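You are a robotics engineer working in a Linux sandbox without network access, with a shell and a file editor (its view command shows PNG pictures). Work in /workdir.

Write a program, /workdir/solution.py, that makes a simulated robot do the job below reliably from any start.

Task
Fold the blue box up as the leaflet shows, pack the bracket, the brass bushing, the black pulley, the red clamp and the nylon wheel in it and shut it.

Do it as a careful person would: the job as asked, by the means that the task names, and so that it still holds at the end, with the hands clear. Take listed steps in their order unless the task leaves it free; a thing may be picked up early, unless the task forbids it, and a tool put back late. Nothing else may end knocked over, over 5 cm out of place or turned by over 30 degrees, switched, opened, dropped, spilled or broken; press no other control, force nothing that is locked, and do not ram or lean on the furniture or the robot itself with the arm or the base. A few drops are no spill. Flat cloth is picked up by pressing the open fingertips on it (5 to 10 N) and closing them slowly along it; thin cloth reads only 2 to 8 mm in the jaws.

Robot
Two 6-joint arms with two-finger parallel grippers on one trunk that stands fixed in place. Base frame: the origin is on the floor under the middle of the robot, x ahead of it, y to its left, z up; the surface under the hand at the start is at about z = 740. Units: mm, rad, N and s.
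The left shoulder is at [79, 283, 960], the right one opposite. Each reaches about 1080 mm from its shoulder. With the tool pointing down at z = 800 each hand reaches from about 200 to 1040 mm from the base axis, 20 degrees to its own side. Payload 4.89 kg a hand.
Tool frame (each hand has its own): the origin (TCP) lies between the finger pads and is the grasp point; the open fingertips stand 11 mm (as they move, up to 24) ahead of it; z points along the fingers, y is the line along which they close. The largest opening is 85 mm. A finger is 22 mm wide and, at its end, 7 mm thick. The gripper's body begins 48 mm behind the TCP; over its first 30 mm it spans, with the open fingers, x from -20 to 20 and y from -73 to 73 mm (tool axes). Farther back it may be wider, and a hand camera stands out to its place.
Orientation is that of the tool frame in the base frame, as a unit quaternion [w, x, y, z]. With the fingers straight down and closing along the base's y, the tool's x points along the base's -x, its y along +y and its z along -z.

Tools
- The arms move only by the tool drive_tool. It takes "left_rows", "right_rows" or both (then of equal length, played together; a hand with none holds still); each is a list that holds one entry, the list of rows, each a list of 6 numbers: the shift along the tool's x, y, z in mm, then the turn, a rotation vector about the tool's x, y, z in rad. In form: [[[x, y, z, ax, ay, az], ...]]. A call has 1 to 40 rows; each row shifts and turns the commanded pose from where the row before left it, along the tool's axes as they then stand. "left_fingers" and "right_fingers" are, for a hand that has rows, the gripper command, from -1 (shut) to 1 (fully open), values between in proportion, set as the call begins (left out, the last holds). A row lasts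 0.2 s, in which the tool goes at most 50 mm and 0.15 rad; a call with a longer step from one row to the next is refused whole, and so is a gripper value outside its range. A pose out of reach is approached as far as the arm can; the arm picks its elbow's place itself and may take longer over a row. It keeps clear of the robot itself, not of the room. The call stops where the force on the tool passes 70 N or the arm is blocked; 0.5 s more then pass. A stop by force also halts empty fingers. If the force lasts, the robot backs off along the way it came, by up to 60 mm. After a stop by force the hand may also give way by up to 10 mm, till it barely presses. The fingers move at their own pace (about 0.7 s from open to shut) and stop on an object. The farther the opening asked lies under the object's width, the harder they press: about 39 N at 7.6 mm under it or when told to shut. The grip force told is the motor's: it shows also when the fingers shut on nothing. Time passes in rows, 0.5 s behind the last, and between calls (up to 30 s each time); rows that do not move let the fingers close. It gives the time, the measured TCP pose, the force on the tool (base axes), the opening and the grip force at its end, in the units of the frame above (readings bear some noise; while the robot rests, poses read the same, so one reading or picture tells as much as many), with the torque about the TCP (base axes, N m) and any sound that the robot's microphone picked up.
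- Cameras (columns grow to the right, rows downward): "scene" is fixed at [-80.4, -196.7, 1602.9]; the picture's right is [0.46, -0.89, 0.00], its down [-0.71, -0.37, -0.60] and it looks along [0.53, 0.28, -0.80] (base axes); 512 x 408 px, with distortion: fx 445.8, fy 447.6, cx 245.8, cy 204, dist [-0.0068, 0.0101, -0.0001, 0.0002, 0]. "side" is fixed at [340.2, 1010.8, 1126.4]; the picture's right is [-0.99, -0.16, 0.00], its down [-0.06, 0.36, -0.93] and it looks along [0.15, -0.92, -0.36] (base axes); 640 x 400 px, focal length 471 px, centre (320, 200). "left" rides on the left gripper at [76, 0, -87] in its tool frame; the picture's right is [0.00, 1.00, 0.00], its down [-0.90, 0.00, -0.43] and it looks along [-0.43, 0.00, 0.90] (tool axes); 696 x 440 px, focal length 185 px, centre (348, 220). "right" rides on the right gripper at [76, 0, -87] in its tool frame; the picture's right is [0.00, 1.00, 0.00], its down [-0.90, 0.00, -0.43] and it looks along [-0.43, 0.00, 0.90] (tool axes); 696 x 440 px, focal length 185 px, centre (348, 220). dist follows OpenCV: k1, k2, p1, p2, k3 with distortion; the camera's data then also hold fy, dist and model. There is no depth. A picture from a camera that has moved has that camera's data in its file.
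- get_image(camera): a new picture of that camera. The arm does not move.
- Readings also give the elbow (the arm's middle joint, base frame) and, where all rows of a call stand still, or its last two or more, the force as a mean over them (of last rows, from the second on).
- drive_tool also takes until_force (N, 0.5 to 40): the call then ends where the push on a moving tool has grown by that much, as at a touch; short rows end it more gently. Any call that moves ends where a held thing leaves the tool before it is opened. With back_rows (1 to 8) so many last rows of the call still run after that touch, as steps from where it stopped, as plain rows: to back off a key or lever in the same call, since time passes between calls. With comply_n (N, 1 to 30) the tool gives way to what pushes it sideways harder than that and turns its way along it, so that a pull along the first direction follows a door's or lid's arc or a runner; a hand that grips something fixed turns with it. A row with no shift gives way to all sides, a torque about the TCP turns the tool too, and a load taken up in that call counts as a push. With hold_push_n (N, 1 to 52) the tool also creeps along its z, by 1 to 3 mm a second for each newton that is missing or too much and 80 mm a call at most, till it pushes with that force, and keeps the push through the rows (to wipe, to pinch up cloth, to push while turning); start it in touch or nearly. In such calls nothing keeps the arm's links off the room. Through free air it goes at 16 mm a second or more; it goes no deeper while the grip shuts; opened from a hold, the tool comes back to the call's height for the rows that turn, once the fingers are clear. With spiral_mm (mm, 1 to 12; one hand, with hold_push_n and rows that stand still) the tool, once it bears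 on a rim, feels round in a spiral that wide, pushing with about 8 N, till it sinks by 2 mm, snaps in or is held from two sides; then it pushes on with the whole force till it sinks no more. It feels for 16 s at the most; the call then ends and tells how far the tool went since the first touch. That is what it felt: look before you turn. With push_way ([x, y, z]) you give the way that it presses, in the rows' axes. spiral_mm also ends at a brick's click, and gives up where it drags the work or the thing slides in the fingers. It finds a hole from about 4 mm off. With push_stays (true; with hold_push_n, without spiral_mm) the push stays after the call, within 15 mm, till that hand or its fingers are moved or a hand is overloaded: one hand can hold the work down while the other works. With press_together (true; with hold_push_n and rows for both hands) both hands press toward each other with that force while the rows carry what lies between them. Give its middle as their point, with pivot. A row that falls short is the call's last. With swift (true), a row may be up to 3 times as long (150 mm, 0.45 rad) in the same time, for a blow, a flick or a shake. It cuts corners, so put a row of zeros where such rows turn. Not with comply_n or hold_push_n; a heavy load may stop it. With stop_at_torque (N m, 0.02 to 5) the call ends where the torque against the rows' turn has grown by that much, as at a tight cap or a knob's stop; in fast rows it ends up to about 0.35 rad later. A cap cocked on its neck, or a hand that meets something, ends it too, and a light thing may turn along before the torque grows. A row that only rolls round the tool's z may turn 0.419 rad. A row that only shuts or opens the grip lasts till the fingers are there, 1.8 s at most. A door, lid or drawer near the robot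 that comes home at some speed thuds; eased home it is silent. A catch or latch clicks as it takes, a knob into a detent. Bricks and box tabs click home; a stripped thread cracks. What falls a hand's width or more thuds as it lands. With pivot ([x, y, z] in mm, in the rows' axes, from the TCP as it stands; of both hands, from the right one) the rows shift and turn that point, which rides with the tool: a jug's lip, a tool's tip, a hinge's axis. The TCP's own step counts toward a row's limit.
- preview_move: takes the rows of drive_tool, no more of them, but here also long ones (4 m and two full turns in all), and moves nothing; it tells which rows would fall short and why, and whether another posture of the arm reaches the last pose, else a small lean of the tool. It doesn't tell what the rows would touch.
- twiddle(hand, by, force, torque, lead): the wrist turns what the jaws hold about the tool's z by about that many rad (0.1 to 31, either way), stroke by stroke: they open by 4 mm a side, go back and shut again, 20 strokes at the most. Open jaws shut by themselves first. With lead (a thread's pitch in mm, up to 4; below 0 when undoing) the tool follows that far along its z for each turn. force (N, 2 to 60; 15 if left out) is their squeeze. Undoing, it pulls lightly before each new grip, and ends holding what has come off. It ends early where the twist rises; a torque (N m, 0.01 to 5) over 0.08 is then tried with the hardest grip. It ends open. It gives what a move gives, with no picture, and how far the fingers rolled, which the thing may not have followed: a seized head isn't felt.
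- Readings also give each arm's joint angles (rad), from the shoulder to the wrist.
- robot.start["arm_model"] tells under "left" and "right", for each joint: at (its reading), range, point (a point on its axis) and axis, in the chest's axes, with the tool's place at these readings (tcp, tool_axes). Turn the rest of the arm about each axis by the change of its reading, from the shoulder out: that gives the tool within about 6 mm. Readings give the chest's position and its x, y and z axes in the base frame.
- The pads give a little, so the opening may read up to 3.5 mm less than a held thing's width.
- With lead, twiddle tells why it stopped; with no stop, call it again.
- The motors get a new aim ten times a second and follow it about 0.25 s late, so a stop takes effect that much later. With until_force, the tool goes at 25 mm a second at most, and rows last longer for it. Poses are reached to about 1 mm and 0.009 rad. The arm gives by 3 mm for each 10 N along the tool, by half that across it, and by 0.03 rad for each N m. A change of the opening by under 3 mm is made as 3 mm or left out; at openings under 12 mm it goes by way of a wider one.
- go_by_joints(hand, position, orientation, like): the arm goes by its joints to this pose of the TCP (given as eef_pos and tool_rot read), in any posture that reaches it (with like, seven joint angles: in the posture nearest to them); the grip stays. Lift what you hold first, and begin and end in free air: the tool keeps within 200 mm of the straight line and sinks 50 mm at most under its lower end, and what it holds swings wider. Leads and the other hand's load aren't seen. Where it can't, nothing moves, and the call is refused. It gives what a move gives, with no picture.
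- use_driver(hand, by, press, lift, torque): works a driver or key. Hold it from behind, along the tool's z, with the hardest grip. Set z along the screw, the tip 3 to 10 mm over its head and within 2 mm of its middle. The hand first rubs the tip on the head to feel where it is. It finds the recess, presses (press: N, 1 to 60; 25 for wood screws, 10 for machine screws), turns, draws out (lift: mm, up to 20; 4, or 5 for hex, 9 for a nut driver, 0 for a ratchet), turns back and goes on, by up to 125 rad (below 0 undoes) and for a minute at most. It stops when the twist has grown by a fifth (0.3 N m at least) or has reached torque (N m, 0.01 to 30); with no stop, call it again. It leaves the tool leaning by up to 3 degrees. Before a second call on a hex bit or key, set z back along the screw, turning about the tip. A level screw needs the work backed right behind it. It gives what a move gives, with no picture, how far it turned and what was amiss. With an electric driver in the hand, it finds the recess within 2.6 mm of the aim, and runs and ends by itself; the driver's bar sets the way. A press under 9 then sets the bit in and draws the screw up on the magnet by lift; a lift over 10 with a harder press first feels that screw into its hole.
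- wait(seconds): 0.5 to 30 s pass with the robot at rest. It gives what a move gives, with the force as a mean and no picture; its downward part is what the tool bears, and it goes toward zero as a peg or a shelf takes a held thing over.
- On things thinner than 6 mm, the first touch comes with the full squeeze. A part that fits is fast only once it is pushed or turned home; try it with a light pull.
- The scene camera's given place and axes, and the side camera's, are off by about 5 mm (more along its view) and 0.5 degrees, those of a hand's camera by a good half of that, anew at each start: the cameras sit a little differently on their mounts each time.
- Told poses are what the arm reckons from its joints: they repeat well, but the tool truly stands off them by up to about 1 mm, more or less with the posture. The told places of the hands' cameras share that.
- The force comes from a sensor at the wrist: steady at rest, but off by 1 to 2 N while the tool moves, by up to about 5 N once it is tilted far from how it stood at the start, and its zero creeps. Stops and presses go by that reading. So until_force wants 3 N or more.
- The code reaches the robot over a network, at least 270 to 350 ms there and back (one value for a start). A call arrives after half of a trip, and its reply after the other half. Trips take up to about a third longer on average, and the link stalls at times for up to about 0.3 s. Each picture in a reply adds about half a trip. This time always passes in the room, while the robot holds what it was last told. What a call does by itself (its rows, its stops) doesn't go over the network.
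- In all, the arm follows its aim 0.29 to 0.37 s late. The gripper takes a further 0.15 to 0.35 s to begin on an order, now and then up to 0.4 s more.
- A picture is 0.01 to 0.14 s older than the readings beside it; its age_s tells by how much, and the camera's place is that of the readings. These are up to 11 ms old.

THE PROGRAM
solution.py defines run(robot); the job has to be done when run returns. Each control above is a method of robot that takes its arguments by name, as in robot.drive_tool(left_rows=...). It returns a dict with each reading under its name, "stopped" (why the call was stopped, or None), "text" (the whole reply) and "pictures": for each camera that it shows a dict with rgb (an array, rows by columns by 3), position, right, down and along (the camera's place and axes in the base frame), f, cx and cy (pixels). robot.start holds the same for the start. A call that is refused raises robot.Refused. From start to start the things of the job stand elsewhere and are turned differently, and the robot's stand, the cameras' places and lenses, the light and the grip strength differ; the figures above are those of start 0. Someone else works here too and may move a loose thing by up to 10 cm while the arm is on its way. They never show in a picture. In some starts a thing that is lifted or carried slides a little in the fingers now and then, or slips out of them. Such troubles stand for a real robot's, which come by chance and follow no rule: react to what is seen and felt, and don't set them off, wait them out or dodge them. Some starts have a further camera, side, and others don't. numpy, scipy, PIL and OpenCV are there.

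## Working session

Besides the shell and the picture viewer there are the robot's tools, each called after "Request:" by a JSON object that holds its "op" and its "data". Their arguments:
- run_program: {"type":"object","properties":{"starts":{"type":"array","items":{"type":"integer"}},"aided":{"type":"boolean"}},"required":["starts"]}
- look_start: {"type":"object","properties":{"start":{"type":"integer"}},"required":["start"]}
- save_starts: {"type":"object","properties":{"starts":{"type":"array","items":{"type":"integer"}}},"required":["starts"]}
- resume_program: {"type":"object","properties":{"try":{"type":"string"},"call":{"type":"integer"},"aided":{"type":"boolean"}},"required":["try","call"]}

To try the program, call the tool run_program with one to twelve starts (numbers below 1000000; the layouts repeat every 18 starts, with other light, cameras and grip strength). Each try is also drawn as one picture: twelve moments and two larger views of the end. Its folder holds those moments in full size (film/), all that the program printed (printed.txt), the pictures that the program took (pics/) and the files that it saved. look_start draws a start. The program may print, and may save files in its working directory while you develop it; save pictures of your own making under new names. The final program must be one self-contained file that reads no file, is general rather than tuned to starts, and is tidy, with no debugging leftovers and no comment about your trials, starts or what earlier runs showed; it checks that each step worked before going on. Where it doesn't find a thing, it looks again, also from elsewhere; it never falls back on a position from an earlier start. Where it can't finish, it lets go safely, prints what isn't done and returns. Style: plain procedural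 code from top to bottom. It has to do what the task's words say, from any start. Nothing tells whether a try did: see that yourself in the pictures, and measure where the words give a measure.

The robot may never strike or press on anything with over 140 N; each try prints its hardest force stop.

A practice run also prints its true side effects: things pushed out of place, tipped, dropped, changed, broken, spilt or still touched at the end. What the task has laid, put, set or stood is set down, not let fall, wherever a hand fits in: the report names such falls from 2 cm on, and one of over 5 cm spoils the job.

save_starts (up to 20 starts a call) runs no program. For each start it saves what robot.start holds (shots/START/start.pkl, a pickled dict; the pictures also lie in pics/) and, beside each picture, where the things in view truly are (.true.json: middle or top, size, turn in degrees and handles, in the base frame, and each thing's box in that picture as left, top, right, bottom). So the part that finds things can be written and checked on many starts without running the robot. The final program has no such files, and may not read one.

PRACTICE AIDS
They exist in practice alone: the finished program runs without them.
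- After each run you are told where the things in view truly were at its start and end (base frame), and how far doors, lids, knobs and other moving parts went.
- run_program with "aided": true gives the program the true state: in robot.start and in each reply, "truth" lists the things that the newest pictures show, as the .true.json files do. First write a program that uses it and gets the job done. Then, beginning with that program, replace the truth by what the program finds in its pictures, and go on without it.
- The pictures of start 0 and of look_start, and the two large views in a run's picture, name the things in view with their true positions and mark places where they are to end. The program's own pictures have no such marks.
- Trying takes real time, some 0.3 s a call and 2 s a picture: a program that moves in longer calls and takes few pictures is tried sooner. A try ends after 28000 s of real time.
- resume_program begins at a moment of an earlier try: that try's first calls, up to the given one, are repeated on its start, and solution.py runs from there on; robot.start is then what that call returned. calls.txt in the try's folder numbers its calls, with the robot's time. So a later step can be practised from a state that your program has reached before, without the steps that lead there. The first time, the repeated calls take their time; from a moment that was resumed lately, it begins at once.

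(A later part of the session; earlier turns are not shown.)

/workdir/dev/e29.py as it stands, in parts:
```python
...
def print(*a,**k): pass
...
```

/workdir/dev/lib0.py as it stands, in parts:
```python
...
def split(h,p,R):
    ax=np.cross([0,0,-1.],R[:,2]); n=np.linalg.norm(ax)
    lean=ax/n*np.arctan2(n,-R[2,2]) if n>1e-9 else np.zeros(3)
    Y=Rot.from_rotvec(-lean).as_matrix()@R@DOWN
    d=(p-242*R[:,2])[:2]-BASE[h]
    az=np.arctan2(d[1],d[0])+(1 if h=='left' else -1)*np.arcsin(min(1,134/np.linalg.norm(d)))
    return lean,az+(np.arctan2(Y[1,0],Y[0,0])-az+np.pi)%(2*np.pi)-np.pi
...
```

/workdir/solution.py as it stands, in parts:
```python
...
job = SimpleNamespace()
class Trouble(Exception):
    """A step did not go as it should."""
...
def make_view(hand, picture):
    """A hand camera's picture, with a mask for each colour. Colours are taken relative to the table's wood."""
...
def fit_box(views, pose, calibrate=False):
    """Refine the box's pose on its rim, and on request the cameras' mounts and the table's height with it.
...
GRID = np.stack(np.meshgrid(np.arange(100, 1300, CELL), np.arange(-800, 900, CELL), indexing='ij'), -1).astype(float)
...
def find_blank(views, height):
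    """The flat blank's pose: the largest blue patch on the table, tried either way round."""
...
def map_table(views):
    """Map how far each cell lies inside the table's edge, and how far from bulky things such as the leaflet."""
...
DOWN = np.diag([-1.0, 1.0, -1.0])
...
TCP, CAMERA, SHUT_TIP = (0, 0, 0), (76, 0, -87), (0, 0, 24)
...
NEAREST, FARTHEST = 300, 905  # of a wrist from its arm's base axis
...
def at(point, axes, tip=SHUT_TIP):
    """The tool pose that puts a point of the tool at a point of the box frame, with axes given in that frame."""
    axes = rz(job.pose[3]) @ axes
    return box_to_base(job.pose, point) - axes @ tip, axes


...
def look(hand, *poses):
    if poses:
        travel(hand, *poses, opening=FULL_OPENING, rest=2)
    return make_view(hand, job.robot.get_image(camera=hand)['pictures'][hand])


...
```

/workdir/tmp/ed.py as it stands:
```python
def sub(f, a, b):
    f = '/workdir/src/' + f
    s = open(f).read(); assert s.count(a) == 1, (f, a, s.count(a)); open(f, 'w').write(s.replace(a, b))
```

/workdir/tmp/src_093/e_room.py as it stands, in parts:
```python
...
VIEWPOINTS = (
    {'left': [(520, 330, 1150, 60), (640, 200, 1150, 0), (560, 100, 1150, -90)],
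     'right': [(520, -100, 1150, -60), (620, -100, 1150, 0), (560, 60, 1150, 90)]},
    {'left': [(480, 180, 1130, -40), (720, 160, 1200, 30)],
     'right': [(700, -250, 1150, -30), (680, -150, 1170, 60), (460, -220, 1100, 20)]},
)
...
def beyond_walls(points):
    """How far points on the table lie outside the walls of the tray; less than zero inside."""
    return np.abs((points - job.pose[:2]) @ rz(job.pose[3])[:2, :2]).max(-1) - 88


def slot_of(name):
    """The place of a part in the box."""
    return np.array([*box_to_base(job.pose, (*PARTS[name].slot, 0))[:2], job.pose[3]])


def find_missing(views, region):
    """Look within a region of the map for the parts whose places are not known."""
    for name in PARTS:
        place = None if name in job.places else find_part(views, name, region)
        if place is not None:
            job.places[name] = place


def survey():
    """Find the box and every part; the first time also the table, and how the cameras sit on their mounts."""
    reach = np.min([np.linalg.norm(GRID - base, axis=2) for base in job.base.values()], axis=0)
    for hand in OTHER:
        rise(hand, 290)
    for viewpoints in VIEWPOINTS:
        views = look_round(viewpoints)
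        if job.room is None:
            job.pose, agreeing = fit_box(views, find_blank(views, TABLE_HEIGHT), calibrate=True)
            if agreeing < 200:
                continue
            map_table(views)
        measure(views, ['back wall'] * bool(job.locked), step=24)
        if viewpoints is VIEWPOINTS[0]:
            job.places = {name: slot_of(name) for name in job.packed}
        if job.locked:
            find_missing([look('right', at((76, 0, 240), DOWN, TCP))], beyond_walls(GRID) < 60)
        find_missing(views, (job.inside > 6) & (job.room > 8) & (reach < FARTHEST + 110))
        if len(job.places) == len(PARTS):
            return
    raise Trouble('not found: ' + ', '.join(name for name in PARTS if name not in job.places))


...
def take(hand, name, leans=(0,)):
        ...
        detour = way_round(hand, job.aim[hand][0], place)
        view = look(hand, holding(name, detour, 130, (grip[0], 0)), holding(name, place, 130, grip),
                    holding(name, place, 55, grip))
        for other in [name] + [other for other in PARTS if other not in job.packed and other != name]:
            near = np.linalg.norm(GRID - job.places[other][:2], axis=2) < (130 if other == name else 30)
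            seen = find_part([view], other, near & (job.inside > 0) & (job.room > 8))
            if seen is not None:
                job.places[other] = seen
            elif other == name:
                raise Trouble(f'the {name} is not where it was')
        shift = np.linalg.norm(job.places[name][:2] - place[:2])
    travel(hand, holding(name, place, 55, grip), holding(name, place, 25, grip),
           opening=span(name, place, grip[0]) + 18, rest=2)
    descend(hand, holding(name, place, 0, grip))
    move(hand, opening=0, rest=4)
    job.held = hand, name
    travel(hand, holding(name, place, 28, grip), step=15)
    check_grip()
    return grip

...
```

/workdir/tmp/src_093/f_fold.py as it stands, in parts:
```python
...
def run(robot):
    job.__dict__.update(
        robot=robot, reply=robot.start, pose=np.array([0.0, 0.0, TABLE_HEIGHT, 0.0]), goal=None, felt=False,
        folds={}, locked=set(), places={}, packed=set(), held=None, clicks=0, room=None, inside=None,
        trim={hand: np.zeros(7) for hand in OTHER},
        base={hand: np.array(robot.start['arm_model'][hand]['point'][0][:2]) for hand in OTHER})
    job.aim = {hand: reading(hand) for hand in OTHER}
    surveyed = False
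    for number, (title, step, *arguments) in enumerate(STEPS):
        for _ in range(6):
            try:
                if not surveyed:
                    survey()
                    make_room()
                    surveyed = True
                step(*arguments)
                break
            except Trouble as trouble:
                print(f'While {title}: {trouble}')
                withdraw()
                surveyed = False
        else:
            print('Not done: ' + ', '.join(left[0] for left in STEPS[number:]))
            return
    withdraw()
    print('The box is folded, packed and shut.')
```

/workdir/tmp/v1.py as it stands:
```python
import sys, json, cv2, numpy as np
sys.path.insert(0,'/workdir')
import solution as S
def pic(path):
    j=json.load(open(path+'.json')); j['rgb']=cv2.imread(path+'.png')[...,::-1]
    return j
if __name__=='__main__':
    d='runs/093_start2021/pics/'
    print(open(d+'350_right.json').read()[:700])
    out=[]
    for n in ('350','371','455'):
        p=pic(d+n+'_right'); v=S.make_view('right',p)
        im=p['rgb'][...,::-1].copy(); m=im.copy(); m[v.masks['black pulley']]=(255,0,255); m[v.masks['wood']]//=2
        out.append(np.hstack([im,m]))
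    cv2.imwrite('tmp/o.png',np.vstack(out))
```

View /workdir/tmp/o.png

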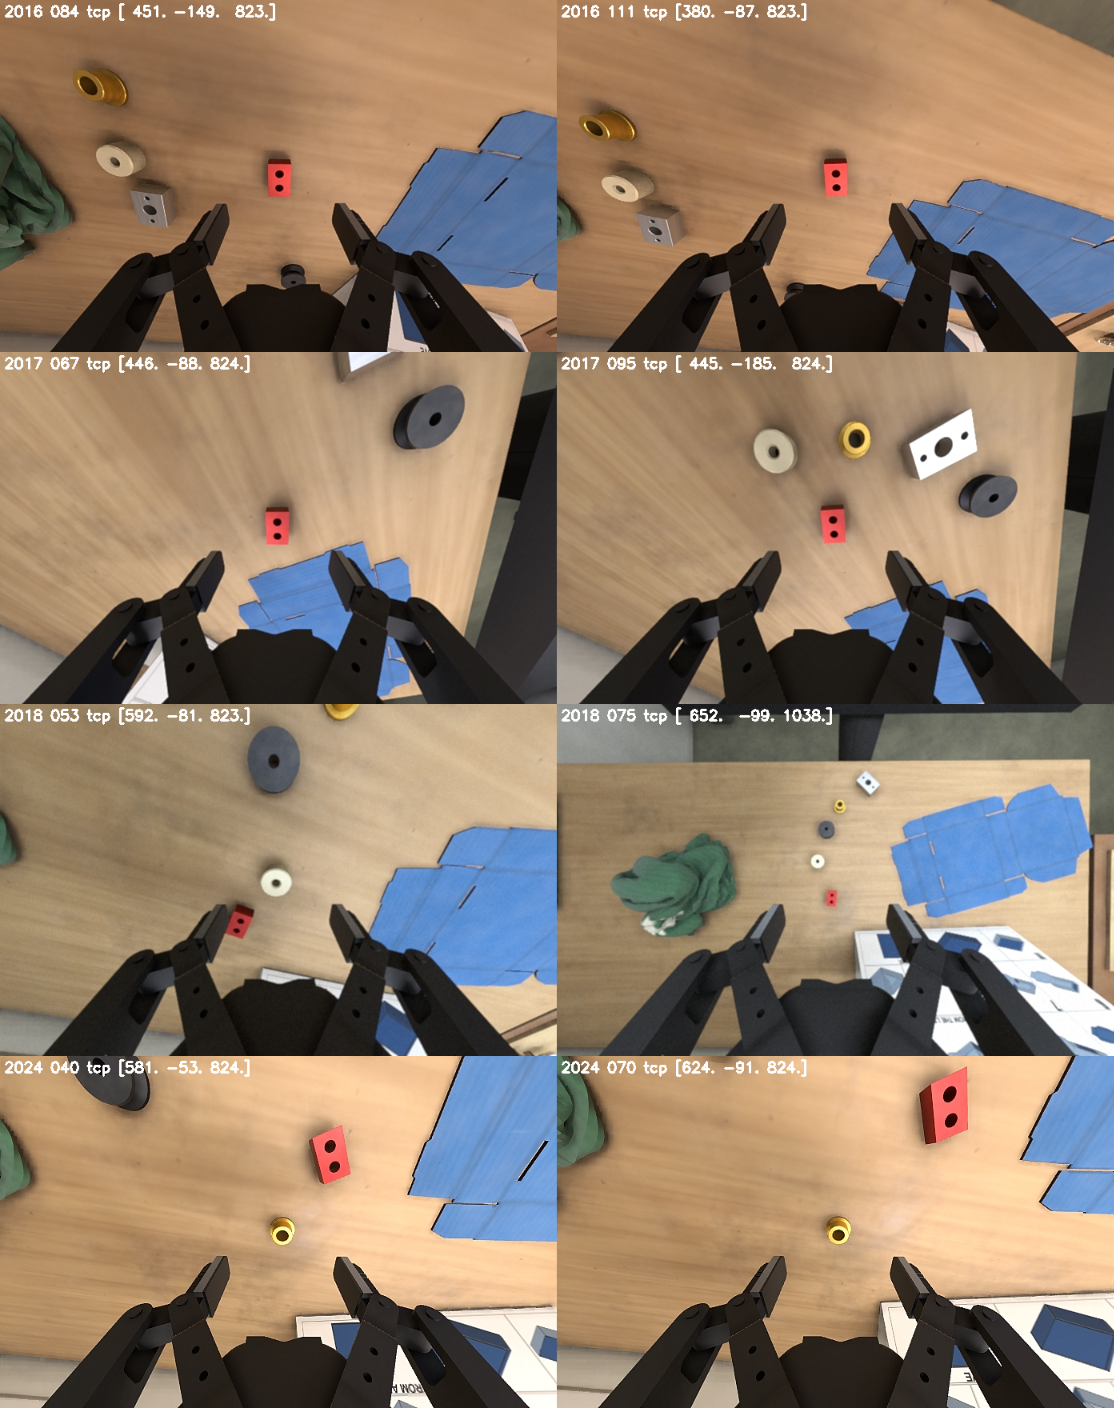

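```bash
cd /workdir && python - <<'E'
import sys; sys.path.insert(0,'tmp')
from ed import sub
sub('e_room.py', """        if viewpoints is VIEWPOINTS[0]:
            job.places = {name: slot_of(name) for name in job.packed}
        if job.locked:
            find_missing([look('right', at((76, 0, 240), DOWN, TCP))], beyond_walls(GRID) < 60)
        find_missing(views, (job.inside > 6) & (job.room > 8) & (reach < FARTHEST + 110))
""", """        if viewpoints is VIEWPOINTS[0]:
            job.places = {name: slot_of(name) for name in job.packed}
        region = (job.inside > 6) & (job.room > 8) & (reach < FARTHEST + 110)
        while job.vacant:
            region &= np.linalg.norm(GRID - job.vacant.pop(), axis=2) > 25
        if job.locked:
            find_missing([look('right', at((76, 0, 240), DOWN, TCP))], region & (beyond_walls(GRID) < 60))
        find_missing(views, region)
""")
sub('e_room.py', """            elif other == name:
                raise Trouble(f'the {name} is not where it was')
""", """            elif other == name:
                job.vacant.append(place[:2])
                raise Trouble(f'the {name} is not where it was')
""")
sub('e_room.py', '''    """Find the box and every part; the first time also the table, and how the cameras sit on their mounts."""
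''', '''    """Find the box and every part; the first time also the table, and how the cameras sit on their mounts.

    The first round passes over a place that a close look has just shown to be vacant."""
''')
sub('f_fold.py', "folds={}, locked=set(), places={}, packed=set(), held=None, clicks=0, room=None, inside=None,",
 "folds={}, locked=set(), places={}, vacant=[], packed=set(), held=None, clicks=0, room=None, inside=None,")
E
./build.sh; sed -n '/^def survey/,/^def inspect/p' solution.py; awk 'length > 120 {print FILENAME": "FNR": "length}' solution.py
```

```text
1302 solution.py
def survey():
    """Find the box and every part; the first time also the table, and how the cameras sit on their mounts.

    The first round passes over a place that a close look has just shown to be vacant."""
    reach = np.min([np.linalg.norm(GRID - base, axis=2) for base in job.base.values()], axis=0)
    for hand in OTHER:
        rise(hand, 290)
    for viewpoints in VIEWPOINTS:
        views = look_round(viewpoints)
        if job.room is None:
            job.pose, agreeing = fit_box(views, find_blank(views, TABLE_HEIGHT), calibrate=True)
            if agreeing < 200:
                continue
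            map_table(views)
        measure(views, ['back wall'] * bool(job.locked), step=24)
        if viewpoints is VIEWPOINTS[0]:
            job.places = {name: slot_of(name) for name in job.packed}
        region = (job.inside > 6) & (job.room > 8) & (reach < FARTHEST + 110)
        while job.vacant:
            region &= np.linalg.norm(GRID - job.vacant.pop(), axis=2) > 25
        if job.locked:
            find_missing([look('right', at((76, 0, 240), DOWN, TCP))], region & (beyond_walls(GRID) < 60))
        find_missing(views, region)
        if len(job.places) == len(PARTS):
            return
    raise Trouble('not found: ' + ', '.join(name for name in PARTS if name not in job.places))


def inspect(hand, y, *creases):
```

```bash
cd /workdir && cat > tmp/v3.py <<'E'
import sys; sys.path.insert(0,'tmp')
from v1 import *
d='runs/093_start2021/pics/'
J=S.job
J.__dict__.update(pose=np.array([0.,0,740,0]),felt=False,folds={},locked=set(),places={},trim={h:np.zeros(7) for h in ('left','right')})
V=lambda names:[S.make_view(n.split('_')[1],pic(d+n)) for n in names.split()]
views=V('006_left 009_left 011_left 016_right 018_right 021_right')
J.pose,ag=S.fit_box(views,S.find_blank(views,740),calibrate=True); S.map_table(views); print(J.pose,ag)
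J.pose=np.array([430,85,740,-28.])
region=(J.inside>6)&(J.room>8)
print('box interior in region', region[S.beyond_walls(S.GRID)<0].mean())
for box,rest in (('369_right','354_left 356_left 359_left 362_right 364_right 366_right'),('390_right','375_left 377_left 380_left 383_right 385_right 387_right')):
    J.places={n:S.slot_of(n) for n in ('bracket','brass bushing')}
    S.find_missing(V(box),region&(S.beyond_walls(S.GRID)<60)); S.find_missing(V(rest),region)
    print({k:v.round() for k,v in J.places.items()})
E
python tmp/v3.py; cp solution.py tmp/solution_096.py; rm -rf tmp/src_096; cp -r src tmp/src_096; md5sum solution.py
```

```text
[419.48822769  66.37546702 739.96970686 -21.07526427] 1291
box interior in region 1.0
{'bracket': array([403., 136., -28.]), 'brass bushing': array([448., 112., -28.]), 'black pulley': array([ 657., -168.,    0.]), 'red clamp': array([ 502., -208.,  -66.]), 'nylon wheel': array([ 508., -338.,    0.])}
{'bracket': array([403., 136., -28.]), 'brass bushing': array([448., 112., -28.]), 'black pulley': array([225.,  18.,   0.]), 'red clamp': array([ 502., -208.,  -66.]), 'nylon wheel': array([ 509., -337.,    0.])}
381677101ca1c5f0dbadfa30d7adc111  solution.py
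```

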